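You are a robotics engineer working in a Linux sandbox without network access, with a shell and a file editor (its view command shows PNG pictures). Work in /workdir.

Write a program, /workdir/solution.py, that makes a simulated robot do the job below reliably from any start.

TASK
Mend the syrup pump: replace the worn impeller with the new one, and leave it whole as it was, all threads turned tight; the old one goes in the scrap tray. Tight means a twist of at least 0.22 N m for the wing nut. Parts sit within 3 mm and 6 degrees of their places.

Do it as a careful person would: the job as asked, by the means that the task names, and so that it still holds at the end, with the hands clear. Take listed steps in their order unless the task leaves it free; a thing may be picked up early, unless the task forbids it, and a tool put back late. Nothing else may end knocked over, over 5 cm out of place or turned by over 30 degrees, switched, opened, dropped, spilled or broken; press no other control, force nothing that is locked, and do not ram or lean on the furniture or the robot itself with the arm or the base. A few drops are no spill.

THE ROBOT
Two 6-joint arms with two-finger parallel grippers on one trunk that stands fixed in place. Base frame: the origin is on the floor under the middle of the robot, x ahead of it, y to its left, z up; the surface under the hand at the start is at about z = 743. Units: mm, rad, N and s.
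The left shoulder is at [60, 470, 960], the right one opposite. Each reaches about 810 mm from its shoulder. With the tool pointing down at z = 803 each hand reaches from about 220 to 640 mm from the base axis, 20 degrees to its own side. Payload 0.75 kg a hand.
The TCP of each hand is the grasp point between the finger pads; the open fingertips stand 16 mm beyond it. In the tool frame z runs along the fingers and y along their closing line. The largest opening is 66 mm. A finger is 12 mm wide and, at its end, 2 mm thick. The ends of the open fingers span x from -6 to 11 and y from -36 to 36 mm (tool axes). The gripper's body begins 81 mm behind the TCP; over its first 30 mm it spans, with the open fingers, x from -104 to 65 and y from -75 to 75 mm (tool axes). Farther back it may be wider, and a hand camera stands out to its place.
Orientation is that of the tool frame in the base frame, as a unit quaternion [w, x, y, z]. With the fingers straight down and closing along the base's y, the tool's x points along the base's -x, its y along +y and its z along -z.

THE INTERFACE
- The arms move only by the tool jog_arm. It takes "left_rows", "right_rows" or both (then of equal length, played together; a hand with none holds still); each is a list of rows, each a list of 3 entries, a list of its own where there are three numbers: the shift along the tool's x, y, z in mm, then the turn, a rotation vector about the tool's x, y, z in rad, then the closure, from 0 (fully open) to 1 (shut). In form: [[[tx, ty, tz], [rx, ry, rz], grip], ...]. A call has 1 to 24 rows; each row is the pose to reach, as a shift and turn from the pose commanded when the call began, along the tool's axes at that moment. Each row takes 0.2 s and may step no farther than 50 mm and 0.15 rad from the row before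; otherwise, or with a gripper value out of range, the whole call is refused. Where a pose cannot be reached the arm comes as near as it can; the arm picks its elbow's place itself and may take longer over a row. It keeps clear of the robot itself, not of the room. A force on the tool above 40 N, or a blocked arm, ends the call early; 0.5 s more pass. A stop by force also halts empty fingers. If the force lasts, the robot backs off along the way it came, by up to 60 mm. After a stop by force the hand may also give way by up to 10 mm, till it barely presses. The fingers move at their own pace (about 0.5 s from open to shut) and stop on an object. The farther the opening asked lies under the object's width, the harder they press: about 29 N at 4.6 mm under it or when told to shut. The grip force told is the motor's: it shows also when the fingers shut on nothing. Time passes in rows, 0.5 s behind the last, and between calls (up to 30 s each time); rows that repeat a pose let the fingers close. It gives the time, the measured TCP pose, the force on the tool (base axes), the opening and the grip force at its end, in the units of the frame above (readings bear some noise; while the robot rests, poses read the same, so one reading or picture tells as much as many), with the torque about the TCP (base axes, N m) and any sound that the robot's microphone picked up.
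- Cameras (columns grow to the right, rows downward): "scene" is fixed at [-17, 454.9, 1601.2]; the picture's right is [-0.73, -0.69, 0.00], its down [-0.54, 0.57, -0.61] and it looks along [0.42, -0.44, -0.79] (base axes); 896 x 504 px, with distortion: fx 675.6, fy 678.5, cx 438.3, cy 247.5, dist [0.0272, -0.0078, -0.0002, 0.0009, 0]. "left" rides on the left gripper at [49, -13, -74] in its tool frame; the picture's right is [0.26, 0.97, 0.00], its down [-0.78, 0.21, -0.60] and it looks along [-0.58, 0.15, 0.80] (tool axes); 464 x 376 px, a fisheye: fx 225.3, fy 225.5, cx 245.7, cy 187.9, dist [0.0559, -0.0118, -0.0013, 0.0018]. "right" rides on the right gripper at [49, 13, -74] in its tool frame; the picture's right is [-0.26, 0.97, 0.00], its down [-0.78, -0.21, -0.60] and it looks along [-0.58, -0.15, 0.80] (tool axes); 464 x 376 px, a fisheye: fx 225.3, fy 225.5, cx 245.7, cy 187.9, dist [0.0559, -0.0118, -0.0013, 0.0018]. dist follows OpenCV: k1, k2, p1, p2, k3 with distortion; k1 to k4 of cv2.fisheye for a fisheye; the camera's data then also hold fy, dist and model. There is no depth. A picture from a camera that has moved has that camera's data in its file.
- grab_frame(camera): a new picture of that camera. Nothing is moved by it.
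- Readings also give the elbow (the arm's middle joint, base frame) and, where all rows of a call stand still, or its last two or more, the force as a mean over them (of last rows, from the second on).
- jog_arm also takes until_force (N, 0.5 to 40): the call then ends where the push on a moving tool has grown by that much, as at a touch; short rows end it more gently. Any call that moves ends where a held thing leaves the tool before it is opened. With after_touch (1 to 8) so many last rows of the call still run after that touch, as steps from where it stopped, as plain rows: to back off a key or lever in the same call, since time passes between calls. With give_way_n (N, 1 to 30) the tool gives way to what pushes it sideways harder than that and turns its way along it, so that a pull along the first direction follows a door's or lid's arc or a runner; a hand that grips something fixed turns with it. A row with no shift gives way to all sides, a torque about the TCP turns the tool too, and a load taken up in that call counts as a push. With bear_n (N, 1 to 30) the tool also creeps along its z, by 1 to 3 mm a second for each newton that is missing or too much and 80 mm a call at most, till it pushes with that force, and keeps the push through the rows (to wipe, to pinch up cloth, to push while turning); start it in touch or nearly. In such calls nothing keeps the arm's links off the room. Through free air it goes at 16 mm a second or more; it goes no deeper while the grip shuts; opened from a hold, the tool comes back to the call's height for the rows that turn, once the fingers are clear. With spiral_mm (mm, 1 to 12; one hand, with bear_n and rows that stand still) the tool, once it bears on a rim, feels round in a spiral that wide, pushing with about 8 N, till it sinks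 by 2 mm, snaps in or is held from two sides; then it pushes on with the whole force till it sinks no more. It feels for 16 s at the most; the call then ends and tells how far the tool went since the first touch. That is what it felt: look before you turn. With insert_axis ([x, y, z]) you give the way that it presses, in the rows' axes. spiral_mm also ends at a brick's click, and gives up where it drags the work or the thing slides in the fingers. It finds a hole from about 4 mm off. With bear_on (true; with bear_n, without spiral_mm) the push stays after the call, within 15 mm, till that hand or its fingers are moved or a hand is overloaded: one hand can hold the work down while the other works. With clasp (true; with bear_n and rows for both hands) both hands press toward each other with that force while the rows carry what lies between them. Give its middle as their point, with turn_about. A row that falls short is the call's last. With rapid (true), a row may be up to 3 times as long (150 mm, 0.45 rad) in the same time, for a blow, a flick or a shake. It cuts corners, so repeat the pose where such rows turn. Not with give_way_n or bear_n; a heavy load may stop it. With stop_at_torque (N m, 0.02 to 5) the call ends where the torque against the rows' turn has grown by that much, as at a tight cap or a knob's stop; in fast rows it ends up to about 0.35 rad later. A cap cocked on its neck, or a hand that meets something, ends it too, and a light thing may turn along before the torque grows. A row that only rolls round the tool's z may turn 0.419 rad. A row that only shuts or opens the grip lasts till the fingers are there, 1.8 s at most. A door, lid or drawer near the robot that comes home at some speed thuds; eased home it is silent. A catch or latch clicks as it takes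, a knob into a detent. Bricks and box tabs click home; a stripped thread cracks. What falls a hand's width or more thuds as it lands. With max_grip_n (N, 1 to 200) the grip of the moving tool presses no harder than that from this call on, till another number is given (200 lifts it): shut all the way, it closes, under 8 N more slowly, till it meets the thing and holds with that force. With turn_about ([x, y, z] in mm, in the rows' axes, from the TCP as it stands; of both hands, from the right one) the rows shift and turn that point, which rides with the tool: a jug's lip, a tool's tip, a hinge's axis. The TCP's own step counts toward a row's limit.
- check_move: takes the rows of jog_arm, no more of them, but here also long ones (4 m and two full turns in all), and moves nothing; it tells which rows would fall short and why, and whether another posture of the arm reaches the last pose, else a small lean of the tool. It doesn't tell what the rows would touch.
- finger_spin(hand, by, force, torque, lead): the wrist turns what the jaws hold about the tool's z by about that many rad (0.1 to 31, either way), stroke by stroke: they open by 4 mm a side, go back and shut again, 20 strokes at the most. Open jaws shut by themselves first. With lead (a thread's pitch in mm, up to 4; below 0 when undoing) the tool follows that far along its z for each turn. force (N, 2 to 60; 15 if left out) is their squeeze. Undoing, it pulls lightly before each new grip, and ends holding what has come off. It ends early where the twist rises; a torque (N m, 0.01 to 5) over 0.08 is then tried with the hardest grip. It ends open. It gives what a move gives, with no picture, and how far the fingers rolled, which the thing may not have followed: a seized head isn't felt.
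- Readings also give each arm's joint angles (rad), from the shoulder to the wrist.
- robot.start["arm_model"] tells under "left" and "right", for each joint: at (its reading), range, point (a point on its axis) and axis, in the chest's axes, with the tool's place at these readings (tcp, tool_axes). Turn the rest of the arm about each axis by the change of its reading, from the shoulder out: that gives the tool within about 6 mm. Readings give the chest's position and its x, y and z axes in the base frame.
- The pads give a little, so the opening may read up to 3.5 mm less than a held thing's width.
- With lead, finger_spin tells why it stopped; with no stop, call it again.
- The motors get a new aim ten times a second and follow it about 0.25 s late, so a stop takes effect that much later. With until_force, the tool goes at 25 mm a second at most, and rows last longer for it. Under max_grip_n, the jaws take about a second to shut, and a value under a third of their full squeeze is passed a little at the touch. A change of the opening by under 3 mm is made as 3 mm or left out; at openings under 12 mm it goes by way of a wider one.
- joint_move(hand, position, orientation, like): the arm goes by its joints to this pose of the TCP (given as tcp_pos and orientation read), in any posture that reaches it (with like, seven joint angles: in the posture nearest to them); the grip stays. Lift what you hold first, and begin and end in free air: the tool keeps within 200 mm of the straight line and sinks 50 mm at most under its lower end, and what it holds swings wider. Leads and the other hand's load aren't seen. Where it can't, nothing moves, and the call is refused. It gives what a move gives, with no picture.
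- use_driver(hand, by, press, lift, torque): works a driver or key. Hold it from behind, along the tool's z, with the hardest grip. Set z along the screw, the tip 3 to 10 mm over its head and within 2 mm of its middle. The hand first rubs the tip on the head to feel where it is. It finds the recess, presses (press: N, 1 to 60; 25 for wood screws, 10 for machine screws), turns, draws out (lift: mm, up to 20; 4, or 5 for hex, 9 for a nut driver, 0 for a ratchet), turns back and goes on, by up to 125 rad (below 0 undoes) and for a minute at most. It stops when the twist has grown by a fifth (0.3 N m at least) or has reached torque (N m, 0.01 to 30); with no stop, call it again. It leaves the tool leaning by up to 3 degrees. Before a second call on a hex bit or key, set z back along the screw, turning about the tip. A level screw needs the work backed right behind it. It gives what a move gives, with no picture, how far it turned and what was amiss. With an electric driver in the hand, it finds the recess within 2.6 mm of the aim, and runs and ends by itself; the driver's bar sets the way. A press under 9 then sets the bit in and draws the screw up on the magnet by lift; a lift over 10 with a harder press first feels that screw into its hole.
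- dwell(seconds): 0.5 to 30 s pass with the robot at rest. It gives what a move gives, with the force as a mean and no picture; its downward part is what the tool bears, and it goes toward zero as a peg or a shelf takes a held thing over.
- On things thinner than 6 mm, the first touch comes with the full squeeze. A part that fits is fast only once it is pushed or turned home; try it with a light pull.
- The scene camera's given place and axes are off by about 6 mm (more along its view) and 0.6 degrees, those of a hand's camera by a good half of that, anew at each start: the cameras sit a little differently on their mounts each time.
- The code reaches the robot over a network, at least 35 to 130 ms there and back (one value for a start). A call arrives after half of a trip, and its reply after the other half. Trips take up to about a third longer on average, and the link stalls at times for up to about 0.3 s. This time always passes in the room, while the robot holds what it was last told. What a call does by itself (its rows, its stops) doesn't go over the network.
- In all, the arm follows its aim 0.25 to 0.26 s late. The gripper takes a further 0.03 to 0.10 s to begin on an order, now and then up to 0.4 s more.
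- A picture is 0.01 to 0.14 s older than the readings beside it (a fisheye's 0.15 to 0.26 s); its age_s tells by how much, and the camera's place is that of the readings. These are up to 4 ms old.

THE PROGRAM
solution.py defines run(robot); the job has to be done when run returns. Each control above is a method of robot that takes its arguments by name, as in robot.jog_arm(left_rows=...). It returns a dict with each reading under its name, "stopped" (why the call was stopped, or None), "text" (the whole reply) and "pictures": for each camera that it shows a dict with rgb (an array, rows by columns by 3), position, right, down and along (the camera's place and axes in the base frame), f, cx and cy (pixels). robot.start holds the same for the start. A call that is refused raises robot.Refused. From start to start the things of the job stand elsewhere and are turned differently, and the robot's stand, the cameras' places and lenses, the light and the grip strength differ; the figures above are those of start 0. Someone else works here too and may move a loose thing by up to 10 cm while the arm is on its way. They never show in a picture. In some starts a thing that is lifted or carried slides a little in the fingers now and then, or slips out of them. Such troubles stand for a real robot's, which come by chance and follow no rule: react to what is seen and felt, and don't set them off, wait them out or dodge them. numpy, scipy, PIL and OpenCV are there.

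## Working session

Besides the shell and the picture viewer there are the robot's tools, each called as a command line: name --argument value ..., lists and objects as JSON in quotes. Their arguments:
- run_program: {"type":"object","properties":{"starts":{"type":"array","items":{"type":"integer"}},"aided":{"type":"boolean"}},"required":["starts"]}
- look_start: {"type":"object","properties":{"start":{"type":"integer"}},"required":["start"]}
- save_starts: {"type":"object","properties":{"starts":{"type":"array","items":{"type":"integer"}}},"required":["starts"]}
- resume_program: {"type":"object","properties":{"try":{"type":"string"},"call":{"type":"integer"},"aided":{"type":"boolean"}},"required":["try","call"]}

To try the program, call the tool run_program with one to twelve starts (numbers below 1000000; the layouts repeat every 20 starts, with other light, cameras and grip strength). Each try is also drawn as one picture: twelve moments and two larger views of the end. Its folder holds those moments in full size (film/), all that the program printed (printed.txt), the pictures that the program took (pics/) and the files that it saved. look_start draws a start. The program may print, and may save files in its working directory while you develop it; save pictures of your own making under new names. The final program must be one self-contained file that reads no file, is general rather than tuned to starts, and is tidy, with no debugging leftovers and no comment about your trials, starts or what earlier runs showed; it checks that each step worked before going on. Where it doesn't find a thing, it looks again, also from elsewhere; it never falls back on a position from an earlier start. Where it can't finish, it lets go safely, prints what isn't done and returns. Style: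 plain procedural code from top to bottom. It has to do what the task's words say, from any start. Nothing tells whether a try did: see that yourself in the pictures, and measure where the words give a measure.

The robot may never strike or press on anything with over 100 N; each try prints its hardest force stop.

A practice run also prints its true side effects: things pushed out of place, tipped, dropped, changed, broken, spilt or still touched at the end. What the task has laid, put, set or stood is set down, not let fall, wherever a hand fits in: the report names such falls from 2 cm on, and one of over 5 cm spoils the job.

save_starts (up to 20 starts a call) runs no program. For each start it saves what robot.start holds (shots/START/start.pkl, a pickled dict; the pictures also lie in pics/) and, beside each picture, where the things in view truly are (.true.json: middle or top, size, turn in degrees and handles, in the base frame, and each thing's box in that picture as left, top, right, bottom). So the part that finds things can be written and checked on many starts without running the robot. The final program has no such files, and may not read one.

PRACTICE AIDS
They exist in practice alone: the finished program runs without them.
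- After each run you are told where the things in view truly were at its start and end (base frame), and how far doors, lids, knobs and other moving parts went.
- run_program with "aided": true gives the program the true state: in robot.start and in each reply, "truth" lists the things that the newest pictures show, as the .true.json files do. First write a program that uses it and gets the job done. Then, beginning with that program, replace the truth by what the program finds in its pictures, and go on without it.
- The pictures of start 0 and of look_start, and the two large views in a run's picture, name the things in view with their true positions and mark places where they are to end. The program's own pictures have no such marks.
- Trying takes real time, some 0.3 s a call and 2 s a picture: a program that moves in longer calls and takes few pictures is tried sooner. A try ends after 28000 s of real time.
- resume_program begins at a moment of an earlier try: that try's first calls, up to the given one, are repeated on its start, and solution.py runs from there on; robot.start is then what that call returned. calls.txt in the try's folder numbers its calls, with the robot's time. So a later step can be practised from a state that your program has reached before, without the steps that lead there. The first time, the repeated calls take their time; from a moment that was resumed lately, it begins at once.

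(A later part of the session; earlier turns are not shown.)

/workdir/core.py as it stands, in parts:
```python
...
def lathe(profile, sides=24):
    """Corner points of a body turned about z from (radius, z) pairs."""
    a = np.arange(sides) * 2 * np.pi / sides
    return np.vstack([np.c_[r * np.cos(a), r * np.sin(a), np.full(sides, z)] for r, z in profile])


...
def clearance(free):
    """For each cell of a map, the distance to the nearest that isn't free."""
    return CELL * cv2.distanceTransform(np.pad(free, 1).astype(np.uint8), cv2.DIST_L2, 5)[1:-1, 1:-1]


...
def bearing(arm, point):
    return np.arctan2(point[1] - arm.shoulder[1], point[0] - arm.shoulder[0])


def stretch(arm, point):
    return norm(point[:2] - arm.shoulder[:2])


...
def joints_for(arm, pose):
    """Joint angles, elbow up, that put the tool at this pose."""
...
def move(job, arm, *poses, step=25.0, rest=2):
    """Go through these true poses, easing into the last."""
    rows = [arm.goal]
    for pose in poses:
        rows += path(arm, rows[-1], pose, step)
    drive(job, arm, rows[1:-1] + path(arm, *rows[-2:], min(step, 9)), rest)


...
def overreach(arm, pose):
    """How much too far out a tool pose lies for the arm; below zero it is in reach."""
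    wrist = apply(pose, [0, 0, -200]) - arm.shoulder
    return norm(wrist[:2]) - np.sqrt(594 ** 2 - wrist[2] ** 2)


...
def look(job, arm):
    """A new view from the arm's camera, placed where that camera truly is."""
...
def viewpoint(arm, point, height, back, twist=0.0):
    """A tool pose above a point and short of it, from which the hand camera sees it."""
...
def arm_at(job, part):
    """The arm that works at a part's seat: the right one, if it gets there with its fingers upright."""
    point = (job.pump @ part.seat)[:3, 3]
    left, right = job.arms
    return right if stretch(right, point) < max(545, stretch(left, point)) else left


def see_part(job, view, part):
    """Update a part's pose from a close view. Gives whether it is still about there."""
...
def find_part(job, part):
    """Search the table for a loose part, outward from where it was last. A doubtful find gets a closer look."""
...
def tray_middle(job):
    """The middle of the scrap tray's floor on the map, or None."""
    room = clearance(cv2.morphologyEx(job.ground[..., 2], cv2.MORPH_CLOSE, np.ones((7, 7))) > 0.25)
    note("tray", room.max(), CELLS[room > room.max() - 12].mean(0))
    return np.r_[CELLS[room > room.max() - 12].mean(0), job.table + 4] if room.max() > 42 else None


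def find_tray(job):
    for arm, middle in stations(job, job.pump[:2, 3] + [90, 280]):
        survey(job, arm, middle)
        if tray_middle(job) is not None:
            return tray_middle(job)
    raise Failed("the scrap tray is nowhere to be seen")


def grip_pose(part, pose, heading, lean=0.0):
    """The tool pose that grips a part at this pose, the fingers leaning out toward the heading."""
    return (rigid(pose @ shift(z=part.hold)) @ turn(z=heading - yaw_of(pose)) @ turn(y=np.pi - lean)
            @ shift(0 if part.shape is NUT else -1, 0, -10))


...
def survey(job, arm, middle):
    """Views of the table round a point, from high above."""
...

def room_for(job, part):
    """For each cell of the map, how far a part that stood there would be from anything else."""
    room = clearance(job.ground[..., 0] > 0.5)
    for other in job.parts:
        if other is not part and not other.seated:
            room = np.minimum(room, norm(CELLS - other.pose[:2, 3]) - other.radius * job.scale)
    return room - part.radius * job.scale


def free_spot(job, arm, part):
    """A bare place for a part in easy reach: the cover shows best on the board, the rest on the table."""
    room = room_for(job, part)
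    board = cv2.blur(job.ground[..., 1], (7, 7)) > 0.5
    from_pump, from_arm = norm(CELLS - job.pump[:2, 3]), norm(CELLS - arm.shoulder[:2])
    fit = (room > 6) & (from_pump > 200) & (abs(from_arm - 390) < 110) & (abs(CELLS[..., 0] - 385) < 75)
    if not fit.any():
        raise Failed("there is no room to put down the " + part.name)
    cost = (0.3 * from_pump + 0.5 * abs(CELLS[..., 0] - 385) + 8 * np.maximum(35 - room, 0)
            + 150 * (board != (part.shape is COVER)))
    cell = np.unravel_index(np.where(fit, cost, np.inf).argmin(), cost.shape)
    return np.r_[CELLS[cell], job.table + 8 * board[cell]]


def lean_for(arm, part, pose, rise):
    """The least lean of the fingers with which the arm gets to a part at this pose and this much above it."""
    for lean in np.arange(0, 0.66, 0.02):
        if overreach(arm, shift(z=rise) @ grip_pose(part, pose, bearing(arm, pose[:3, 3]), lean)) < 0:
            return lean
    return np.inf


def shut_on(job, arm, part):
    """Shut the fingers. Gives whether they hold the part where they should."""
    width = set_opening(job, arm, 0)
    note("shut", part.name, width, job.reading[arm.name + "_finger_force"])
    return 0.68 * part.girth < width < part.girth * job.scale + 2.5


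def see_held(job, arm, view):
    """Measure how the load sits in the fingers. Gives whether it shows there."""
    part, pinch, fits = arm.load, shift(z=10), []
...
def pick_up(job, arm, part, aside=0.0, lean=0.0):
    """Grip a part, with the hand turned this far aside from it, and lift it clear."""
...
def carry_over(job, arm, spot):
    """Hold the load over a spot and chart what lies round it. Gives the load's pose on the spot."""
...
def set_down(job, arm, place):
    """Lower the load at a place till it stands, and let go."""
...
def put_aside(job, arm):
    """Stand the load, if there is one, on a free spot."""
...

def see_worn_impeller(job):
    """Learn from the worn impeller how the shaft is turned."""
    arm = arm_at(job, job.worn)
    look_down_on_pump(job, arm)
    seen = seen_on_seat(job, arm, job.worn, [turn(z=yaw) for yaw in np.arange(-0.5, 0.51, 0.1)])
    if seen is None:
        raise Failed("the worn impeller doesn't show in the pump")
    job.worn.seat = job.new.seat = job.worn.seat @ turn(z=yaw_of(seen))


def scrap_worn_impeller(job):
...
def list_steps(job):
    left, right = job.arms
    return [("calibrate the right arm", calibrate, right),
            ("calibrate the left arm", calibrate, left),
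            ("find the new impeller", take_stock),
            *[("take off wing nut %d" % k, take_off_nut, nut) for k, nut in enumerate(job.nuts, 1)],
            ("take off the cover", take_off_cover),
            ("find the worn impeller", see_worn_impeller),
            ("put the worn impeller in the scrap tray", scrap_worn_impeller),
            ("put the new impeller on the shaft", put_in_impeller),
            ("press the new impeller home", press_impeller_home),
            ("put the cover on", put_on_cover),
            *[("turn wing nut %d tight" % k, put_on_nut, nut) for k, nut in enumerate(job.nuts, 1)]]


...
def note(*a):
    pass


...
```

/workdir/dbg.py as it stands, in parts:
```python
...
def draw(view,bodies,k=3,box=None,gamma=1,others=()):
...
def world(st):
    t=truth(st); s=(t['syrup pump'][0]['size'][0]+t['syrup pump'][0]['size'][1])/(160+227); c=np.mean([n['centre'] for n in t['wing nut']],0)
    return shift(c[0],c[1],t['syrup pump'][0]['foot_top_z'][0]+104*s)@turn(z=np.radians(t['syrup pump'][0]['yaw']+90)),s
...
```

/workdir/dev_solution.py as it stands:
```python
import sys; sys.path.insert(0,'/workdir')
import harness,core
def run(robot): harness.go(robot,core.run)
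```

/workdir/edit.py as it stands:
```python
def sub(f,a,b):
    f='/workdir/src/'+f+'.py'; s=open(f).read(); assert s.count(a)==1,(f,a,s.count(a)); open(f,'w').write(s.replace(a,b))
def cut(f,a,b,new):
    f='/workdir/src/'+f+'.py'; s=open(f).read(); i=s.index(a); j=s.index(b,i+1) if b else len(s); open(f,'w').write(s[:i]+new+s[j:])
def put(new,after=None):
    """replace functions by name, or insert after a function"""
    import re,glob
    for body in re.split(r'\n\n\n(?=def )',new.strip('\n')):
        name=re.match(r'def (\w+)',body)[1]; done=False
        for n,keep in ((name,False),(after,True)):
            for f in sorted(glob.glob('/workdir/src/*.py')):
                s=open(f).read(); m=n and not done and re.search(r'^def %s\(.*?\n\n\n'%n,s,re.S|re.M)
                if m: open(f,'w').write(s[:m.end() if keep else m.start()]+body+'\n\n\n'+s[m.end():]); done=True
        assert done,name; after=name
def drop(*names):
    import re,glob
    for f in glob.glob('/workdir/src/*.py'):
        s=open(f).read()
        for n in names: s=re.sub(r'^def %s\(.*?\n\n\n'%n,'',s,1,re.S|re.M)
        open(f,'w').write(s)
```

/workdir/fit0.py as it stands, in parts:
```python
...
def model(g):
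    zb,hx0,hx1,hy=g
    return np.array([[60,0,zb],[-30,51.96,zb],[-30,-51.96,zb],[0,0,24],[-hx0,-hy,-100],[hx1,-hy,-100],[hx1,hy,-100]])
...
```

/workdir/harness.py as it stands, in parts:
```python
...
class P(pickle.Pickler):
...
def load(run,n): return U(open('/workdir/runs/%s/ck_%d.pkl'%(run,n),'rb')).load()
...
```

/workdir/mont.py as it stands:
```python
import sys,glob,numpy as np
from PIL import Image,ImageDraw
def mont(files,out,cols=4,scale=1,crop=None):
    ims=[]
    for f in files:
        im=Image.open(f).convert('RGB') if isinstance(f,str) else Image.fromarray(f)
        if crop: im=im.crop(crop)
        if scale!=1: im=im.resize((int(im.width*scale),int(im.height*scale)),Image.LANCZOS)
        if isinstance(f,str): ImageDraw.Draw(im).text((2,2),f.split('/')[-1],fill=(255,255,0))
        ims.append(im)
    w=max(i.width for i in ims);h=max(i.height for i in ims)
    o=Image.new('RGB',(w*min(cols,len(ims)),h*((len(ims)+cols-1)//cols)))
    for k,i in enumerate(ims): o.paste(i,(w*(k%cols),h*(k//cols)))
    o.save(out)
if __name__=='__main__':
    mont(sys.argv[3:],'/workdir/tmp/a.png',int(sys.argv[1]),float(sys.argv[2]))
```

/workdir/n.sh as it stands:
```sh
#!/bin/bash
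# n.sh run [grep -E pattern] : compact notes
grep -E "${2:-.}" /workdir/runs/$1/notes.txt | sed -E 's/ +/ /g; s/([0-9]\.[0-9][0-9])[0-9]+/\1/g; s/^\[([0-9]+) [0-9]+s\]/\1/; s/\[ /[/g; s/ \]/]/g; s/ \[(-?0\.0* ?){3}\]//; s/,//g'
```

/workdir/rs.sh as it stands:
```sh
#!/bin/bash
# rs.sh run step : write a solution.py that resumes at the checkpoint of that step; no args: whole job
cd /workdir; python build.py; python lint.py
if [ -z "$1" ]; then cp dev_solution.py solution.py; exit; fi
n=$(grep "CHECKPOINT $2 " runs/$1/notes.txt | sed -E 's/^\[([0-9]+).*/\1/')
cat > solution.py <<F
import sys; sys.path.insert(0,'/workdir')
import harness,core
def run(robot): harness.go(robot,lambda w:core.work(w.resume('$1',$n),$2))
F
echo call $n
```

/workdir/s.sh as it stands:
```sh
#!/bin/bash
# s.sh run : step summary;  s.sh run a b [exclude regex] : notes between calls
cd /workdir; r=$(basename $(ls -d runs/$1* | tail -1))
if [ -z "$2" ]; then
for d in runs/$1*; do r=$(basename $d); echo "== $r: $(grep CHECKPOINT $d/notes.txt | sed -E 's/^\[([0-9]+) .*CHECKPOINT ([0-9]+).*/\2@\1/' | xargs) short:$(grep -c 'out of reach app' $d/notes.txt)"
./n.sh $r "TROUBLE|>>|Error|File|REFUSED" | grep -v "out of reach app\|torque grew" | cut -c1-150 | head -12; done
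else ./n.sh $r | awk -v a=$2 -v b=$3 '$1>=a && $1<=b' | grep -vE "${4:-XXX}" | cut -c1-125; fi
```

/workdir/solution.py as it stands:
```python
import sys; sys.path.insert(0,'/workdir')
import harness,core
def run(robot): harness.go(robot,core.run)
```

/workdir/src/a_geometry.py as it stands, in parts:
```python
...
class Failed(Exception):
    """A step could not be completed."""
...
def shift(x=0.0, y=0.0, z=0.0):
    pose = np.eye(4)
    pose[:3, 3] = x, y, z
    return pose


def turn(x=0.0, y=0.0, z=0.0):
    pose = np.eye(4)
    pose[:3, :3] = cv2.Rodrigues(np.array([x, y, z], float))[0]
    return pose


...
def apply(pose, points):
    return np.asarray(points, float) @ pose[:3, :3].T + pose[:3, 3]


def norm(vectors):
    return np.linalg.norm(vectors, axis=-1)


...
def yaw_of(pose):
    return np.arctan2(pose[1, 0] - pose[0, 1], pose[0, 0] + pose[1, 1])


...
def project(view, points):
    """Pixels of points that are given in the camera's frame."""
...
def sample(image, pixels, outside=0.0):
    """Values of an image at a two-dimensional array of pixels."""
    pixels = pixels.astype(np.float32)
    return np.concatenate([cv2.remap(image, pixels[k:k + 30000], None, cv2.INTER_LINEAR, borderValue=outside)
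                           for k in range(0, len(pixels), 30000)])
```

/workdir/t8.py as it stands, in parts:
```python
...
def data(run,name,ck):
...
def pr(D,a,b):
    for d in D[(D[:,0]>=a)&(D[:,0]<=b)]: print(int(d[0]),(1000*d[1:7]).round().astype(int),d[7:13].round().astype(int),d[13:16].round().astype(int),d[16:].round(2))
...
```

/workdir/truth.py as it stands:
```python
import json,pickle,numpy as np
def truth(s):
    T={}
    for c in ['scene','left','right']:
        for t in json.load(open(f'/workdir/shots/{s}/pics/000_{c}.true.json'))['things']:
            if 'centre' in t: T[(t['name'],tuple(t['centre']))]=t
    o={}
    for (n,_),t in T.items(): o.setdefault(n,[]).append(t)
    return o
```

```bash
cd /workdir; ./s.sh 023
```

```text
== 023_start28: 0@0 1@20 2@40 3@46 4@110 5@175 6@249 99@278 short:0
268 TROUBLE take_off_cover there is no room to put down the cover
270 TROUBLE take_off_cover there is no room to put down the cover
272 TROUBLE take_off_cover there is no room to put down the cover
274 TROUBLE take_off_cover there is no room to put down the cover
276 TROUBLE take_off_cover there is no room to put down the cover
278 TROUBLE put_aside there is no room to put down the cover
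280 TROUBLE put_aside there is no room to put down the cover
282 TROUBLE put_aside there is no room to put down the cover
284 TROUBLE put_aside there is no room to put down the cover
286 TROUBLE put_aside there is no room to put down the cover
```

```bash
cd /workdir && cat > gm.py <<'E'
from dbg import *
import harness
def gmap(run,n):
    job=harness.load(run,n); g=job.ground
    im=np.dstack([g[...,0]*.6+g[...,2],g[...,0]*.6,g[...,0]*.6+g[...,1]*.4]).clip(0,1)
    im=cv2.resize((255*im[::-1,::-1]).astype(np.uint8),None,fx=2,fy=2,interpolation=0)
    px=lambda p:(int((900-p[1])/1.5),int((660-p[0])/1.5))
    for p in job.parts:
        if p.pose is not None: cv2.circle(im,px(p.pose[:2,3]),int(p.radius/1.5),(255,255,0),1)
    for a in job.arms:
        for r in (280,500): cv2.circle(im,px(a.shoulder),int(r/1.5),(0,255,0),1)
    return im
if __name__=='__main__':
    mont([gmap(sys.argv[1],int(n)) for n in sys.argv[2:]],'/workdir/tmp/a.png',1)
E
python gm.py 023_start28 46 278; ./n.sh 023_start28 "aside|find"|cut -c1-150
```

```text
40 CHECKPOINT 2 find the new impeller
46 find new impeller [(array([443. -534. 737.]) 0.65) (array([454. -523. 734.]) 0.2) (array([440. -536. 735.]) 0.34) (array([369. -600. 735.]) 0.06) (
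100 aside [384. -681. 731.68] 43.31
165 aside [384. -759. 731.68] 37.25
239 aside [312. -693. 731.68] 35.04
278 TROUBLE put_aside there is no room to put down the cover
280 TROUBLE put_aside there is no room to put down the cover
282 TROUBLE put_aside there is no room to put down the cover
284 TROUBLE put_aside there is no room to put down the cover
286 TROUBLE put_aside there is no room to put down the cover
```

View /workdir/tmp/a.png

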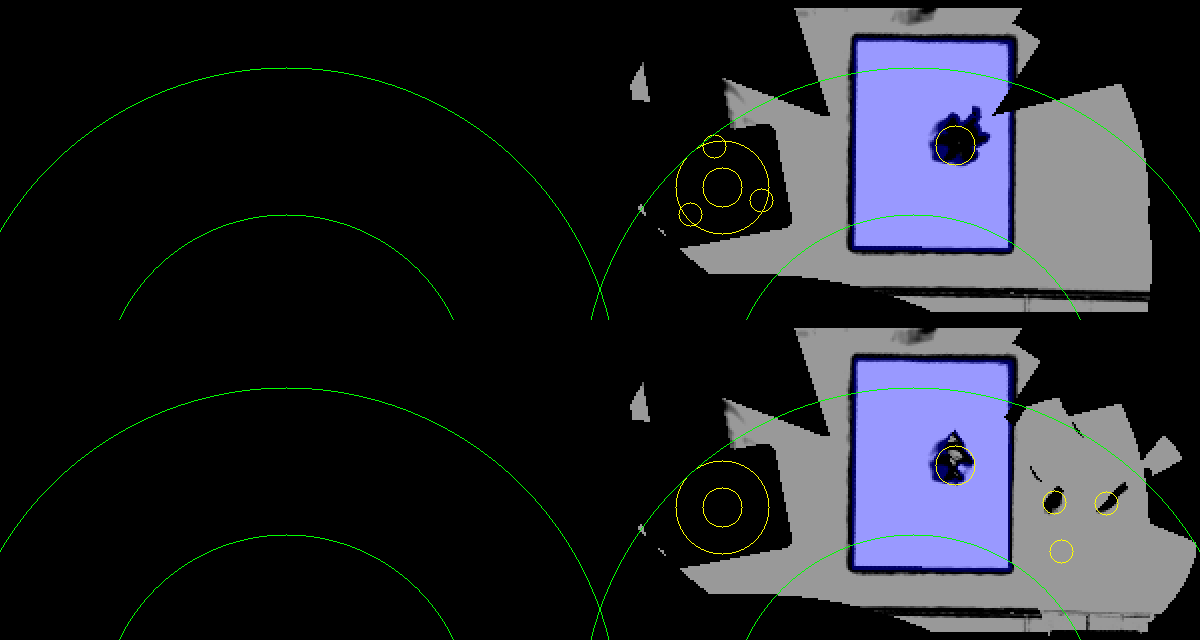

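View /workdir/runs/023_start28/film.png

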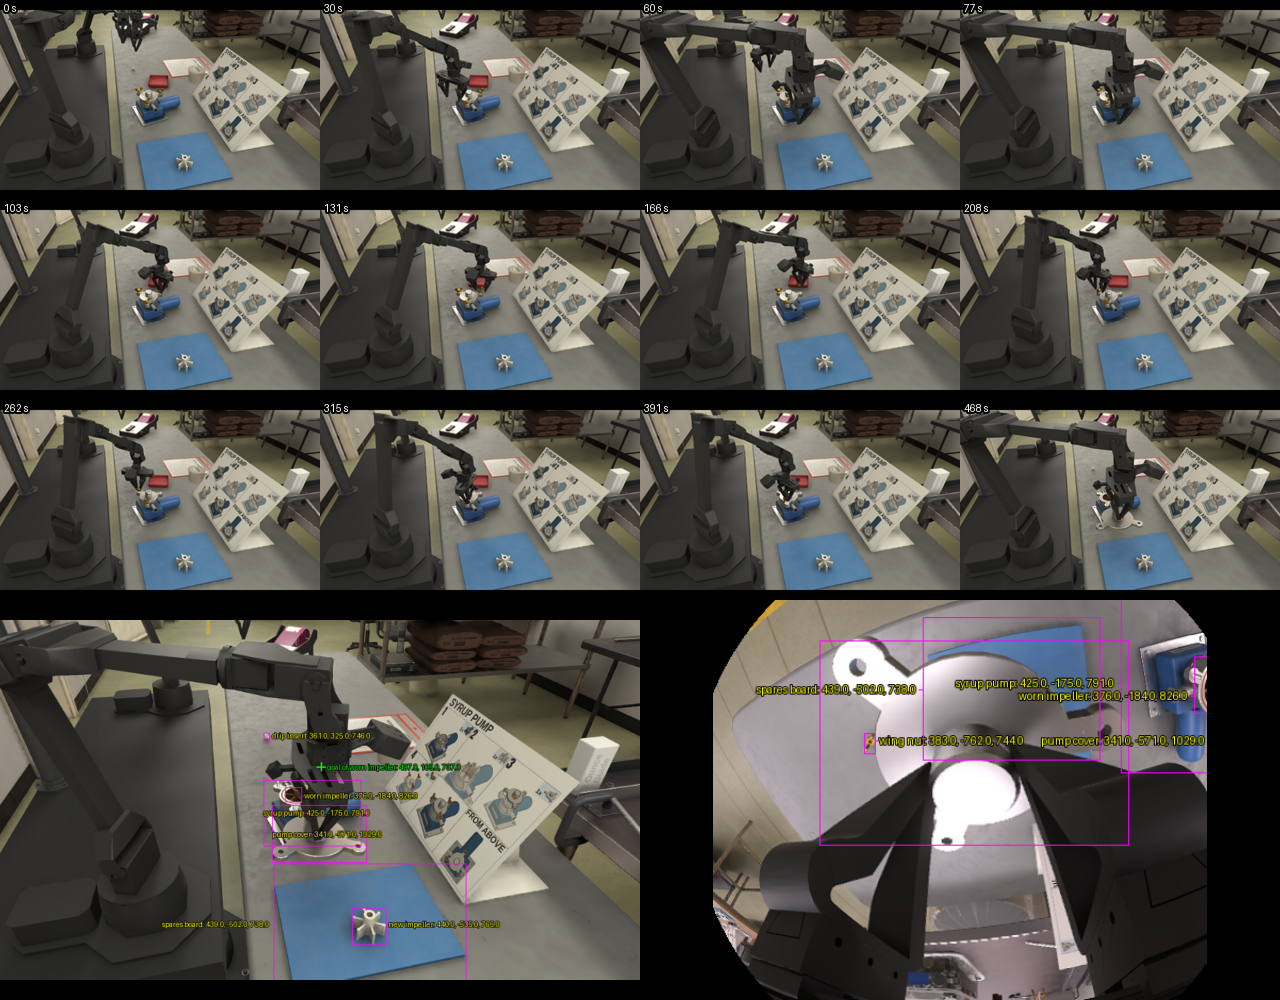

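```bash
cd /workdir && python - <<'E'
from edit import *
put('''
def room_for(job, part):
    """For each cell of the map, how far a part that stood there would be from anything else.

    The cover's ears may hang over the edge of the board.
    """
    room = clearance(job.ground[..., 0] > 0.5)
    if part.shape is COVER:
        without_lines = cv2.morphologyEx(job.ground[..., 0], cv2.MORPH_CLOSE, np.ones((5, 5)))
        room = np.where(on_board(job), np.minimum(room + 24, clearance(without_lines > 0.5)), room)
    for other in job.parts:
        if other is not part and not other.seated:
            room = np.minimum(room, norm(CELLS - other.pose[:2, 3]) - other.radius * job.scale)
    return room - part.radius * job.scale


def free_spot(job, arm, part):
    """A bare place for a part in easy reach: the cover shows best on the board, the rest on the table.

    Nuts keep off the place that the cover will need.
    """
    room, board = room_for(job, part), on_board(job)
    if part.shape is NUT and job.worn.seated:
        taken = free_spot(job, arm_at(job, job.cover), job.cover)
        room = np.minimum(room, norm(CELLS - taken[:2]) - (job.cover.radius + part.radius) * job.scale)
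    from_pump, from_arm = norm(CELLS - job.pump[:2, 3]), norm(CELLS - arm.shoulder[:2])
    fit = (room > 6) & (from_pump > 200) & (abs(from_arm - 390) < 110) & (abs(CELLS[..., 0] - 385) < 75)
    if not fit.any():
        raise Failed("there is no room to put down the " + part.name)
    cost = (0.3 * from_pump + 0.5 * abs(CELLS[..., 0] - 385) + 8 * np.maximum(30 - room, 0)
            + 100 * (board != (part.shape is COVER)))
    cell = np.unravel_index(np.where(fit, cost, np.inf).argmin(), cost.shape)
    return np.r_[CELLS[cell], job.table + 8 * board[cell]]


def take_stock(job):
    """List the parts, chart the table and find the new impeller before anything is opened."""
    for part in job.parts:
        if part.seated:
            part.pose = job.pump @ part.seat
    left, right = job.arms
    if any(arm_at(job, nut) is left for nut in job.nuts):
        survey(job, left, left.shoulder[:2] + [325, -60])
        survey(job, left, left.shoulder[:2] + [325, 200])
    survey(job, right, right.shoulder[:2] + [325, -220])
    job.new.pose = shift(*right.shoulder[:2] + [325, 40], job.table)
    find_part(job, job.new)


def take_off_cover(job):
    arm = arm_at(job, job.cover)
    if job.cover.seated:
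        survey(job, arm, free_spot(job, arm, job.cover))
        pick_up(job, arm, job.cover, bearing(arm, job.pump[:3, 3]) - yaw_of(job.pump))
    job.shape = OPEN_PUMP
    put_aside(job, arm)
''')
put('''
def on_board(job):
    return cv2.blur(job.ground[..., 1], (7, 7)) > 0.5
''','survey')
E
./rs.sh; python - <<'E'
from gm import *
for run,n in [('023_start28',46),('023_start28',249),('022_start21',46),('020_start2',45)]:
    job=harness.load(run,n); a=job.arms[1]
    for p in (job.cover,job.nuts[0]):
        s=free_spot(job,a,p); print(run,n,p.name,s,room_for(job,p)[norm(CELLS-s[:2])<1])
E
./s.sh 023 46 270 "settle|anchor|merit|find| nut [0-9]|shut" | awk '{$1=$1};1' | cut -c1-64 | paste - - | head -50;  ./n.sh 023_start28 "\] nut " | awk '{print $1":"$7}' | xargs
```

```text
unused {'VANE'}
long [] lines 1530
023_start28 46 cover [ 351.    -447.     739.686] [13.567]
023_start28 46 wing nut [ 384.    -675.     731.686] [31.312]
023_start28 249 cover [ 351.    -447.     739.686] [13.567]
023_start28 249 wing nut [ 315.    -762.     731.686] [30.526]
022_start21 46 cover [ 384.    -651.     738.415] [31.653]
022_start21 46 wing nut [ 438.    -276.     738.415] [31.116]
020_start2 45 cover [ 339.    -498.     746.996] [30.843]
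020_start2 45 wing nut [ 387.    -333.     738.996] [47.1]
56 rolled 3.81 13.60 [-5.9 -3.5 9.8] [0.05 -0.15 -0.05]	64 rolled 5.79 13.60 [2.6 0.7 0.0] [-0.07 0.17 -0.09]
70 rolled 3.82 13.60 [-1.2 -0.6 5.3] [-0.12 0.27 -0.07]	79 rolled 5.79 13.60 [5.2 4.0 0.1] [0.12 -0.02 -0.05]
85 rolled 3.85 13.60 [-9.7 -7.0 8.8] [0.01 -0.16 -0.03]	92 rolled 5.79 13.60 [3.8 1.8 -0.9] [0.09 -0.17 -0.02]
93 slide 0.00 0 [0. -0. -6.9] [6.3 4.4 -1.0]	94 slide 2.40 0 [0.4 0.4 -3.7] [5.2 3.9 -4.6]
95 slide 2.70 0 [0.2 0.3 0.5] [0.4 -0.7 -5.6]	100 held 0.60 [-1.07 -0.09 -0.59 0.00 -0.00 -0.22]
100 aside [384. -681. 731.68] 43.31	103 slide 0.00 0 [-0.1 1.4 23.6] [-6.8 4.2 2.8]
104 slide 0.60 0 [0.3 0.8 21.] [-6.3 4.3 3.1]	105 slide 0.80 0 [0.6 0.2 19.7] [-5.6 3.9 6.5]
106 slide 1.90 0 [1. -0.1 19.3] [-5.7 4.1 12.2]	107 slide 0.00 1 [1. -0.2 19.3] [-7.2 5.2 10.2]
119 rolled 3.94 13.60 [-1.5 -1.5 12.8] [0.15 -0.02 -0.12]	125 rolled 5.79 13.60 [6.5 9.0 -1.1] [-0.1 0.14 -0.05]
133 rolled 3.81 13.60 [2.0 5.0 1.0] [0.03 0.03 -0.03]	138 rolled 5.79 13.60 [-1.3 1.2 0.2] [0.29 -0.04 -0.09]
144 rolled 3.83 13.60 [-6.9 -6.0 9.7] [0.08 -0.1 -0.02]	145 slide 0.00 0 [-0.1 -0.2 -7.1] [-2.6 -0.6 -3.3]
146 slide 2.60 0 [-0.1 -0.1 -7.1] [1.0 2.2 -4.9]	147 slide 5.10 0 [-0.1 -0.1 -7.1] [-2.6 -2.1 -9.9]
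148 slide 6.90 0 [-0.1 -0.1 -7.1] [-3.3 -1.2 -10.5]	149 slide 8.10 1 [-0.2 -0.1 -7.] [-4.7 -5.1 -18.6]
156 rolled 5.79 14.00 [4.9 6.2 -0.4] [-0.02 0.15 -0.04]	157 slide 0.00 0 [0. 0. -7.] [3.5 4.4 -2.3]
158 slide 2.50 0 [-0.3 0.2 -5.] [2.7 4.1 -5.0]	159 slide 3.60 0 [0.5 1.1 -0.7] [0.4 -0.6 -5.7]
160 slide 3.10 0 [0.4 0.8 3.6] [-0.3 -0.3 -6.7]	165 held 0.67 [0.64 0.24 -0.01 0.00 -0.00 -0.07]
165 aside [384. -759. 731.68] 37.25	168 slide 0.00 0 [-0.4 0.9 23.9] [-0.4 1.6 3.9]
169 slide 0.30 0 [-1.3 1.4 20.4] [-2.4 1.7 2.5]	170 slide 0.00 0 [0.7 -0.3 20.1] [-1.2 0.2 6.0]
171 slide 1.70 0 [0.7 -0.4 20.] [-5.6 5.0 9.9]	172 slide 1.50 1 [0.8 -0.4 20.] [-5.2 4.9 9.5]
186 rolled 5.79 13.40 [0.2 -0.3 8.7] [0.02 -0.06 -0.08]	192 rolled 3.84 13.60 [4.0 3.5 0.1] [0.06 0.09 -0.1]
198 rolled 5.79 13.60 [2.1 0.4 -0.9] [0.09 0.05 -0.09]	204 rolled 3.82 13.60 [-4.3 -3.0 11.8] [-0.06 0.07 -0.08]
211 rolled 5.79 13.60 [6.1 5.1 -0.2] [0.11 -0.02 0.01]	218 rolled 3.86 13.60 [-3.7 -3.7 -0.2] [0.13 -0.13 -0.09]
219 slide 0.00 0 [-0.1 -0.1 -7.] [-1.3 -1.0 -5.7]	220 slide 2.50 0 [-0.1 -0.1 -7.] [-2.3 -1.4 -8.1]
221 slide 5.00 0 [-0.2 -0.1 -7.] [0.8 0.4 -11.6]	222 slide 5.10 1 [-0.1 -0.1 -7.] [1.7 1.1 -10.1]
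223 slide 6.70 1 [-0.2 0. -7.] [-1.0 -1.0 -14.3]	230 rolled 5.79 13.60 [-1.1 -0.4 7.9] [0.09 -0.23 -0.01]
231 slide 0.00 0 [-0.4 -0.3 -6.8] [0.1 0.4 -5.6]	232 slide 2.40 0 [-0. -0.2 -4.8] [-1.4 0.0 -6.1]
233 slide 3.50 0 [1.4 1. -0.8] [0.3 0.9 -6.2]	234 slide 3.10 0 [1. 0. 2.1] [0.2 -0.1 -7.1]
239 held 0.61 [0.31 -0.25 0.36 -0.00 -0.00 -0.25]	239 aside [312. -693. 731.68] 35.04
242 slide 0.00 0 [1.3 0.7 23.6] [1.9 -0.6 3.2]	243 slide 0.50 0 [0.3 1.6 21.] [1.5 -0.8 3.1]
244 slide 0.70 0 [-0.3 1.3 19.7] [-0.2 2.9 9.5]	245 slide 0.90 0 [-0. 1.1 19.6] [-0.1 1.0 11.3]
246 slide 0.00 1 [-0. 1. 19.6] [-1.4 2.3 11.1]	249 CHECKPOINT 6 take off the cover
257 slide 0.00 0 [-0.9 -0.4 -18.9] [1.2 0.3 -7.3]	258 slide 2.40 0 [-0.9 -0.4 -19.] [5.8 5.5 -6.1]
259 slide 5.00 0 [0.2 0.7 -17.9] [1.4 2.6 -7.9]	260 slide 6.70 0 [0.2 0.7 -17.9] [-1.3 -0.8 -11.6]
261 slide 9.20 0 [0.3 0.8 -17.1] [-0.9 0.6 -12.5]	262 slide 11.20 0 [0.4 1.2 -16.1] [-0.6 -0.1 -12.7]
263 slide 13.00 0 [0.4 1.1 -14.1] [-1.0 0.9 -12.5]	264 slide 14.10 0 [1. 1.9 -8.9] [-3.9 -1.8 -12.7]
265 slide 12.90 0 [1.5 2.6 -3.8] [-0.9 0.5 -12.3]	266 slide 11.80 0 [2.2 3.1 0.9] [0.1 -0.8 -12.5]
268 TROUBLE take_off_cover there is no room to put down the cove	270 TROUBLE take_off_cover there is no room to put down the cove
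48:1.46 51:1.67 59:2.68 67:2.89 73:3.60 75:4.04 82:4.38 88:5.81 113:1.43 116:2.41 122:2.88 128:4.26 136:4.32 141:6.05 153:5.85 178:0.92 182:0.94 189:2.01 195:2.44 201:3.27 207:3.88 214:5.86 227:5.54
```

run_program --starts '[30]'

```text
start 30: the program ran to its end; ended at 855 s after 505 calls; force stops 0; side effects: none; picture: runs/024_start30/film.png
truly, at the start (base frame, mm): syrup pump middle [401.0, -183.0, 791.0], turned -74.0 degrees; new impeller middle [449.0, -413.0, 762.0], turned -61.0 degrees; pump cover middle [365.0, -193.0, 851.0], turned -74.0 degrees; wing nut middle [413.0, -179.0, 856.0], turned -84.0 degrees; wing nut middle [305.0, -152.0, 853.0], turned -74.0 degrees; wing nut middle [336.0, -259.0, 853.0], turned -74.0 degrees; scrap tray top [482.0, 102.0, 735.0], turned -110.0 degrees; scrap tray middle [482.0, 102.0, 743.0], turned -110.0 degrees; spares board middle [413.0, -475.0, 735.0], turned -99.0 degrees
truly, at the end (base frame, mm): syrup pump middle [401.0, -183.0, 791.0], turned -74.0 degrees; new impeller middle [449.0, -413.0, 762.0], turned -61.0 degrees; pump cover middle [354.0, -498.0, 756.0], turned -121.0 degrees; wing nut middle [382.0, -633.0, 743.0], turned 171.0 degrees; wing nut middle [382.0, -704.0, 743.0], turned -41.0 degrees; wing nut middle [310.0, -621.0, 743.0], turned -36.0 degrees; worn impeller middle [381.0, -794.0, 754.0], turned -165.0 degrees; scrap tray top [479.0, 97.0, 735.0], turned -110.0 degrees; spares board middle [413.0, -475.0, 735.0], turned -99.0 degrees; drip insert middle [332.0, 368.0, 743.0], turned -81.0 degrees
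Gave up: the right arm fell short. Not done: put the worn impeller in the scrap tray; put the new impeller on the shaft; press the new impeller home; put the cover on; turn wing nut 1 tight; turn wing nut 2 tight; turn wing nut 3 tight.
```

```bash
cd /workdir; ./s.sh 024
```

```text
== 024_start30: 0@0 1@20 2@40 3@50 4@118 5@205 6@298 7@335 8@337 99@473 short:0
354 TROUBLE scrap_worn_impeller the right arm fell short
378 TROUBLE scrap_worn_impeller the right arm fell short
402 TROUBLE scrap_worn_impeller the right arm fell short
426 TROUBLE scrap_worn_impeller the right arm fell short
468 TROUBLE scrap_worn_impeller the right arm fell short
469 TROUBLE recover the right arm fell short
479 TROUBLE put_aside the right arm fell short
485 TROUBLE put_aside the right arm fell short
491 TROUBLE put_aside the right arm fell short
```

```bash
cd /workdir && ./s.sh 024 335 364 "tray" | cut -c1-190; ./n.sh 024_start30 ">>" | sed -E 's/.*can.: //' | cut -c1-130 | head -10; ./s.sh 024 427 472 "tray" | cut -c1-70 | paste - -; python - <<'E'
from t8 import *
D=data('024_start30','right',('024_start30',0))
pr(D,350,356)
E
```

```text
335 CHECKPOINT 7 find the worn impeller
337 anchor 0.75 [1. 1. 1. 0. -2. -1.]
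337 seat worn impeller 0.62 [-0.17 0.01 0.15 0.00 0. -0.52]
343 leans [inf np.float64(0.62)]
346 anchor 0.71 [2. 1. 2. 3. -5. -0.]
347 settle 1 [-1.5 -0.2 -1. -0.3 0.9 0.8]
348 anchor 0.53 [3. 1. 2. 1. -5. 0.]
349 settle 1 [0.1 -0.1 -1.3 0.5 -0.8 0.1]
350 shut worn impeller 21.20 33.30
351 slide 0.00 0 [-0.2 0. -31.] [2.5 2.5 -12.0]
352 slide 2.50 0 [-0.2 -0. -31.] [1.3 2.0 -13.3]
353 slide 4.60 0 [-0.2 -0.1 -31.] [7.7 8.2 -16.0]
354 >> jog_arm {'right hand out of reach approached as far as the arm can': "row 3 (row 3: the arm can't take that pose from 
354 TROUBLE scrap_worn_impeller the right arm fell short
363 leans [inf np.float64(0.62)]
"row 3 (row 3: the arm can't take that pose from this posture; short by 4.0 mm and 0.01 rad)"}
"row 1 (row 1: the arm can't take that pose from this posture; short by 4.0 mm and 0.03 rad)"}
"row 3 (row 3: the arm can't take that pose from this posture; short by 5.0 mm and 0.03 rad)"}
"row 1 (row 1: the arm can't take that pose from this posture; short by 6.0 mm and 0.03 rad)"}
'row 1 (row 1: joint 2 at its end (1 is at the shoulder); short by 8.0 mm and 0.01 rad)'}
'row 1 (row 1: joint 2 at its end (1 is at the shoulder); short by 8.0 mm and 0.01 rad)'}
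"row 2 (row 2: the arm can't take that pose from this posture; short by 7.0 mm and 0.03 rad)"}
"row 1 (row 1: the arm can't take that pose from this posture; short by 3.0 mm and 0.01 rad)"}
"row 3 (row 3: the arm can't take that pose from this posture; short by 5.0 mm and 0.0 rad)"}
435 leans [inf np.float64(0.62)]	438 anchor 0.71 [2. 1. 1. 2. -4. -1.]
439 settle 1 [0.5 -1.5 0.4 -0.5 -0. -1.8]	440 anchor 0.49 [4. 2. 1. 2. -5. 4.]
442 settle 2 [0.6 -0.6 -0.4 -0.8 -0.5 -0.4]	443 shut worn impeller 21.20 32.50
444 slide 0.00 0 [-0.2 0.1 -30.9] [4.0 5.1 -12.1]	445 slide 2.40 0 [-0. 0.2 -28.7] [1.5 0.8 -8.1]
446 slide 3.40 0 [-0. 0. -26.6] [0.0 -0.1 -8.2]	447 slide 4.40 0 [-0. 0. -23.5] [-2.0 -2.0 -8.4]
448 slide 4.80 0 [-0.2 0.1 -20.2] [-1.5 -2.3 -9.4]	449 slide 5.00 0 [-0. 0.4 -16.5] [-2.6 0.1 -8.9]
450 slide 4.90 0 [0.1 0.5 -13.] [-2.8 -0.2 -8.4]	451 slide 4.90 0 [0.2 0.1 -9.6] [-2.4 0.9 -9.0]
452 slide 5.00 0 [2. -0.2 -3.3] [-1.7 -0.8 -6.9]	453 slide 3.10 0 [2.1 -2.7 0.9] [0.7 -0.5 -7.0]
457 held 0.65 [-0.45 -0.46 3.27 0.01 -0.00 -0.04]	461 settle 3 [-1.8 -0.4 -1.5 -1.6 1.7 0.6]
462 slide 0.00 0 [0.3 1.4 27.4] [-14.2 -18.3 1.8]	463 slide 1.90 0 [-1. -2.7 22.3] [14.8 20.1 -6.8]
464 slide 0.40 0 [0.9 -0.9 17.3] [-8.7 -12.8 1.8]	465 slide 0.00 0 [1.5 1.3 17.2] [-1.7 -1.7 1.6]
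466 slide 2.00 0 [1.7 0.9 15.6] [3.8 6.4 7.0]	467 slide 2.80 0 [1.4 0.5 15.6] [14.2 17.3 6.0]
468 >> jog_arm {'right hand out of reach approached as far as the arm 	468 TROUBLE scrap_worn_impeller the right arm fell short
469 >> jog_arm {'right hand out of reach approached as far as the arm 	469 TROUBLE recover the right arm fell short
350 [ 763  115 2358   -7   56  -10] [  2   9   8  19  -2 -14] [-2  1  4] [-0.02 -0.24 -0.04]
351 [ 763  115 2356    9   61  -26] [  1 -29   0  21   7 -19] [  4   0 -12] [-0.12 -0.43 -0.05]
352 [ 763  115 2356   40   63  -59] [  1 -34  -2 -23   0  28] [  2   1 -13] [-0.09 -0.37  0.01]
353 [ 763  115 2356   31   63  -49] [  2 -39   5 -31  -8  37] [ 11   1 -16] [ 0.08 -0.15  0.  ]
354 [ 759  113 2358  117   61 -136] [   6  -36    3 -117   -5  123] [  8   1 -10] [0.15 0.26 0.07]
355 [ 759  113 2358  110   61 -127] [   6  -36    3 -109   -5  114] [  7   1 -10] [ 0.07  0.33 -0.01]
356 [ 761  113 2358   61   63  -84] [  4 -36   3 -60  -7  71] [1 0 1] [ 0.06  0.22 -0.02]
```

```bash
cd /workdir && python - <<'E'
from t8 import *
job=harness.load('024_start30',337); L,R=job.arms
print(np.array(R.model['range']).T); print(truth(10)['scrap tray'][0]); print(job.scale,job.table,R.calibration)
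D=data('024_start30','right',('024_start30',0)); pr(D,465,467)
p=job.worn
for s in range(20):
    W,sc=world(s); P=W@shift(z=-36); t=np.r_[truth(s)['scrap tray'][0]['centre'][:2],W[2,3]-100*sc]
    o=[]
    for a in (R,L):
        l1,l2=lean_for(a,p,P,40),lean_for(a,p,shift(*t),35); l=min(max(l1,l2),.7)
        q1=joints_for(a,grip_pose(p,P,bearing(a,P[:3,3]),l)); q2=joints_for(a,grip_pose(p,shift(*t),bearing(a,t),l))
        o.append('%3d %3d lean %.2f %.2f j5 %.2f %.2f j2 %.2f'%(stretch(a,P[:3,3]),stretch(a,t),l1,l2,q1[4],q2[4],q2[1]))
    print(s,' | '.join(o))
E
```

```text
[[-3.054 -1.815  0.     0.035 -3.054 -1.833 -3.054]
 [ 3.054  1.222  0.     3.107  3.054  2.199  3.054]]
{'name': 'scrap tray', 'centre': [482.0, 102.0, 743.0], 'size': [126.0, 126.0, 24.0], 'yaw': -110.0, 'tilt': 0, 'foot_top_z': [731.0, 755.0], 'box': [370, 81, 434, 140]}
1.0631736110405912 730.6626836560685 [-0.008 -0.     0.     0.04  -0.004 -0.027]
465 [ 935 1232  539   -2  761  -51] [ -2  71 -91   0  40  16] [-2  0  2] [-0.02  0.2   0.01]
466 [ 935 1229  555   -3  745  -47] [  -1   80 -103   -1   67   12] [7 1 7] [0.2  0.21 0.01]
467 [ 935 1227  559   -3  745  -47] [   0   93 -120   -2   84   10] [22 -1  6] [ 0.18  0.14 -0.06]
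0 609 821 lean 0.18 inf j5 0.32 0.61 j2 1.22 | 496 389 lean 0.00 0.00 j5 1.20 0.78 j2 0.43
1 333 688 lean 0.00 0.50 j5 0.16 0.85 j2 1.13 | 697 473 lean 0.58 0.00 j5 0.83 0.04 j2 0.46
2 436 670 lean 0.00 0.40 j5 0.45 0.97 j2 1.12 | 671 518 lean 0.46 0.00 j5 0.97 0.34 j2 0.57
3 483 750 lean 0.00 inf j5 0.07 0.93 j2 1.48 | 556 545 lean 0.00 0.00 j5 1.39 1.19 j2 0.87
4 491 851 lean 0.00 inf j5 0.06 1.21 j2 1.80 | 606 434 lean 0.14 0.00 j5 1.33 0.67 j2 0.47
5 383 699 lean 0.00 0.54 j5 0.20 0.83 j2 1.15 | 704 431 lean 0.62 0.00 j5 0.81 -0.10 j2 0.36
6 418 742 lean 0.00 inf j5 -0.01 0.89 j2 1.42 | 693 523 lean 0.58 0.00 j5 0.85 0.17 j2 0.54
7 399 744 lean 0.00 inf j5 -0.07 0.86 j2 1.43 | 678 450 lean 0.48 0.00 j5 0.96 0.14 j2 0.43
8 426 722 lean 0.00 inf j5 -0.06 0.59 j2 1.18 | 726 569 lean inf 0.00 j5 0.74 0.04 j2 0.67
9 440 685 lean 0.00 0.48 j5 0.34 0.87 j2 1.13 | 661 589 lean 0.40 0.00 j5 1.05 0.62 j2 0.78
10 399 710 lean 0.00 0.60 j5 0.08 0.74 j2 1.20 | 727 559 lean inf 0.00 j5 0.75 0.01 j2 0.66
11 456 696 lean 0.00 0.54 j5 0.27 0.81 j2 1.14 | 683 498 lean 0.50 0.00 j5 0.95 0.24 j2 0.51
12 447 653 lean 0.00 0.32 j5 0.61 1.06 j2 1.09 | 682 543 lean 0.52 0.00 j5 0.91 0.31 j2 0.60
13 326 663 lean 0.00 0.36 j5 0.40 1.03 j2 1.12 | 733 644 lean inf 0.28 j5 0.83 0.27 j2 0.84
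14 516 731 lean 0.00 inf j5 0.11 0.68 j2 1.23 | 616 479 lean 0.20 0.00 j5 1.26 0.68 j2 0.56
15 416 670 lean 0.00 0.40 j5 0.41 0.95 j2 1.14 | 647 548 lean 0.34 0.00 j5 1.10 0.59 j2 0.70
16 460 670 lean 0.00 0.40 j5 0.48 0.95 j2 1.13 | 605 445 lean 0.14 0.00 j5 1.31 0.67 j2 0.52
17 635 863 lean 0.26 inf j5 0.34 0.52 j2 1.06 | 489 425 lean 0.00 0.00 j5 1.12 0.82 j2 0.55
18 439 780 lean 0.00 inf j5 -0.03 0.47 j2 1.07 | 630 448 lean 0.26 0.00 j5 1.19 0.51 j2 0.46
19 520 831 lean 0.00 inf j5 0.10 0.58 j2 1.16 | 539 292 lean 0.00 0.00 j5 1.30 0.61 j2 0.22
```

```bash
cd /workdir && python - <<'E'
from edit import *
sub('d_motion','594 ** 2','590 ** 2')
put('''
def free_spot(job, arm, part):
    """A bare place for a part in easy reach: the cover shows best on the board, the rest on the table.

    Nuts keep off the place that the cover will need. The worn impeller goes where both arms get to it.
    """
    room, board = room_for(job, part), on_board(job)
    from_pump, from_arm = norm(CELLS - job.pump[:2, 3]), norm(CELLS - arm.shoulder[:2])
    if part.shape is NUT and job.worn.seated:
        taken = free_spot(job, arm_at(job, job.cover), job.cover)
        room = np.minimum(room, norm(CELLS - taken[:2]) - (job.cover.radius + part.radius) * job.scale)
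    if part is job.worn:
        from_arm = np.max([norm(CELLS - either.shoulder[:2]) for either in job.arms], axis=0) - 160
    fit = (room > 6) & (from_pump > 200) & (abs(from_arm - 390) < 110) & (abs(CELLS[..., 0] - 385) < 75)
    if not fit.any():
        raise Failed("there is no room to put down the " + part.name)
    cost = (0.3 * from_pump + 0.5 * abs(CELLS[..., 0] - 385) + 8 * np.maximum(30 - room, 0)
            + 2 * np.maximum(from_arm - 420, 0) + 100 * (board != (part.shape is COVER)))
    cell = np.unravel_index(np.where(fit, cost, np.inf).argmin(), cost.shape)
    return np.r_[CELLS[cell], job.table + 8 * board[cell]]
''')
put('''
def arm_for_scrap(job, tray):
    """The arm that takes the worn impeller to the tray with the least lean of its fingers, and that lean."""
    part = job.worn
    leans = [max(lean_for(arm, part, shift(*tray), 35), lean_for(arm, part, part.pose, 40)) for arm in job.arms]
    note("leans", leans)
    return job.arms[np.argmin(leans)], min(leans)


def pass_worn_impeller(job):
    """Where neither arm gets well to both pump and tray, stand the worn impeller between the arms."""
    arm, part = arm_at(job, job.worn), job.worn
    if part.seated and arm_for_scrap(job, find_tray(job))[1] > 0.3:
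        survey(job, job.arms[0], [340, job.pump[1, 3] + 200])
        lean = lean_for(arm, part, shift(*free_spot(job, arm, part)), 35)
        pick_up(job, arm, part, bearing(arm, part.pose[:3, 3]) - yaw_of(part.pose), lean)
    put_aside(job, arm)


def scrap_worn_impeller(job):
    part = job.worn
    tray = find_tray(job)
    arm, lean = arm_for_scrap(job, tray)
    arm = next((other for other in job.arms if other.load), arm)
    pick_up(job, arm, part, bearing(arm, part.pose[:3, 3]) - yaw_of(part.pose), lean)
    place = carry_over(job, arm, tray)
    again = tray_middle(job)
    if again is None or norm(again - tray) > 20:
        raise Failed("the scrap tray has moved")
    set_down(job, arm, shift(*(again - tray) / 2) @ place)
    move(job, arm, viewpoint(arm, tray, 130, 20), rest=3)
    view = look(job, arm)
    round_it = project(view, apply(inv(view.camera), part.pose[:3, 3] + lathe([(38, 0)])))
    note("in tray", sample(view.red, round_it[None]).mean())
    if not see_part(job, view, part) or sample(view.red, round_it[None]).mean() < 0.3:
        raise Failed("the worn impeller doesn't show in the scrap tray")
''','see_worn_impeller')
sub('h_job','''turn(z=yaw_of(seen))
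''','''turn(z=yaw_of(seen))
    job.worn.pose = job.pump @ job.worn.seat
''')
sub('h_job','''            ("put the worn impeller in''','''            ("bring the worn impeller within reach of the tray", pass_worn_impeller),
            ("put the worn impeller in''')
E
./rs.sh; python - <<'E'
from gm import *
job=harness.load('024_start30',473); a=job.arms[1]; p=job.worn
s=free_spot(job,a,p); print(s,room_for(job,p)[norm(CELLS-s[:2])<1])
v=at('024_start30',457); v2=at('024_start30',337)
mont([gmap('024_start30',473),np.hstack([draw(v,v.bodies[:1],1),draw(v2,[],1)])],'tmp/a.png',1)
E
./s.sh 024 118 205 "anchor|merit|find|shut|slide" | awk '{$1=$1};1' | cut -c1-50 | paste - - - | head -12
```

```text
unused {'VANE'}
long [] lines 1555
[369.      6.    730.663] [30.458]
118 CHECKPOINT 4 take off wing nut 2	121 nut 0.98 0.66 [-0.08 -0.11 0.63 -0. -0. 2.62]	124 settle 2 [0.5 0.6 0.2 0.3 -0.1 1.2]
125 nut 0.94 0.71 [-0.32 0.11 0.77 -0.00 -0.00 2.6	126 settle 1 [0.2 -0.7 0.3 -0.7 -0.6 -0.8]	129 rolled 5.43 13.80 [0.3 -0.1 12.8] [-0.18 0.12 
132 nut 1.00 0.54 [-0.16 0.16 1.20 -0.00 -0.00 1.8	134 settle 2 [0.5 0.4 0.5 0.7 -0.2 0.2]	136 rolled 5.84 14.80 [0.1 0.1 -0.2] [0.22 -0.09 -
139 nut 0.99 0.63 [-0. -0.19 2.52 0. -0. 1.36]	140 settle 1 [0.3 0.2 0.7 0.8 -0.7 0.3]	142 rolled 3.54 14.00 [-0.7 0.6 4.6] [-0.1 0.29 -0
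145 nut 1.00 0.55 [-0.14 0.26 2.48 -0.00 -0.00 1.7	145 settle 0 [-0.7 -0.6 1.2 -0. -0.1 -0.6]	147 rolled 5.84 13.80 [0.2 -0.5 7.2] [-0.16 0.21 -
150 nut 0.99 0.59 [0.03 -0.03 4.37 0. -0. 1.03]	151 settle 1 [0.5 0.4 1. 0.6 -0.2 0.4]	153 rolled 3.86 13.80 [6.2 8.2 -0.2] [0.14 0.01 -0
156 nut 1.00 0.59 [-0.11 0.33 3.68 -0.00 -0. 1.79]	156 settle 0 [0.7 0.6 0.5 -0.1 -1. 0.5]	158 rolled 5.84 14.00 [5.9 7.7 -0.3] [-0.1 0.15 -0
161 nut 1.00 0.60 [-0.09 -0.20 5.46 0. -0.00 1.05]	162 settle 1 [1.3 -0.1 0.5 -0.2 -0.7 -2.7]	164 rolled 3.85 14.00 [2.5 3.1 -0.5] [-0.17 0.2 -0
167 nut 1.00 0.61 [-0.14 0.17 5.51 -0.00 -0.00 1.7	168 settle 1 [-0.4 -1. 0.1 -0.8 1.3 0.4]	170 rolled 5.84 13.80 [-1.9 -1.8 -3.3] [0.24 -0.08
173 nut 0.99 0.62 [0.02 -0.17 7.36 0.00 0. 1.08]	174 settle 1 [-0.7 0.5 -0. -0.2 -0. 0.4]	176 rolled 3.81 13.80 [0.7 0.0 0.5] [0.18 -0.09 -0
183 nut 1.00 0.53 [-0.14 0.35 6.68 -0. -0. 1.80]	184 settle 1 [0.3 0.9 0.8 1.1 -0.7 0.8]	186 rolled 5.84 14.80 [0.4 1.0 -0.4] [0.11 -0.12 0
195 held 0.55 [0.20 -0.06 -0.16 0.00 -0.00 0.00]	195 aside [384. -702. 730.66] 31.96	197 settle 1 [-1.5 -0.3 1.2 -0.3 0.5 -0.5]
```

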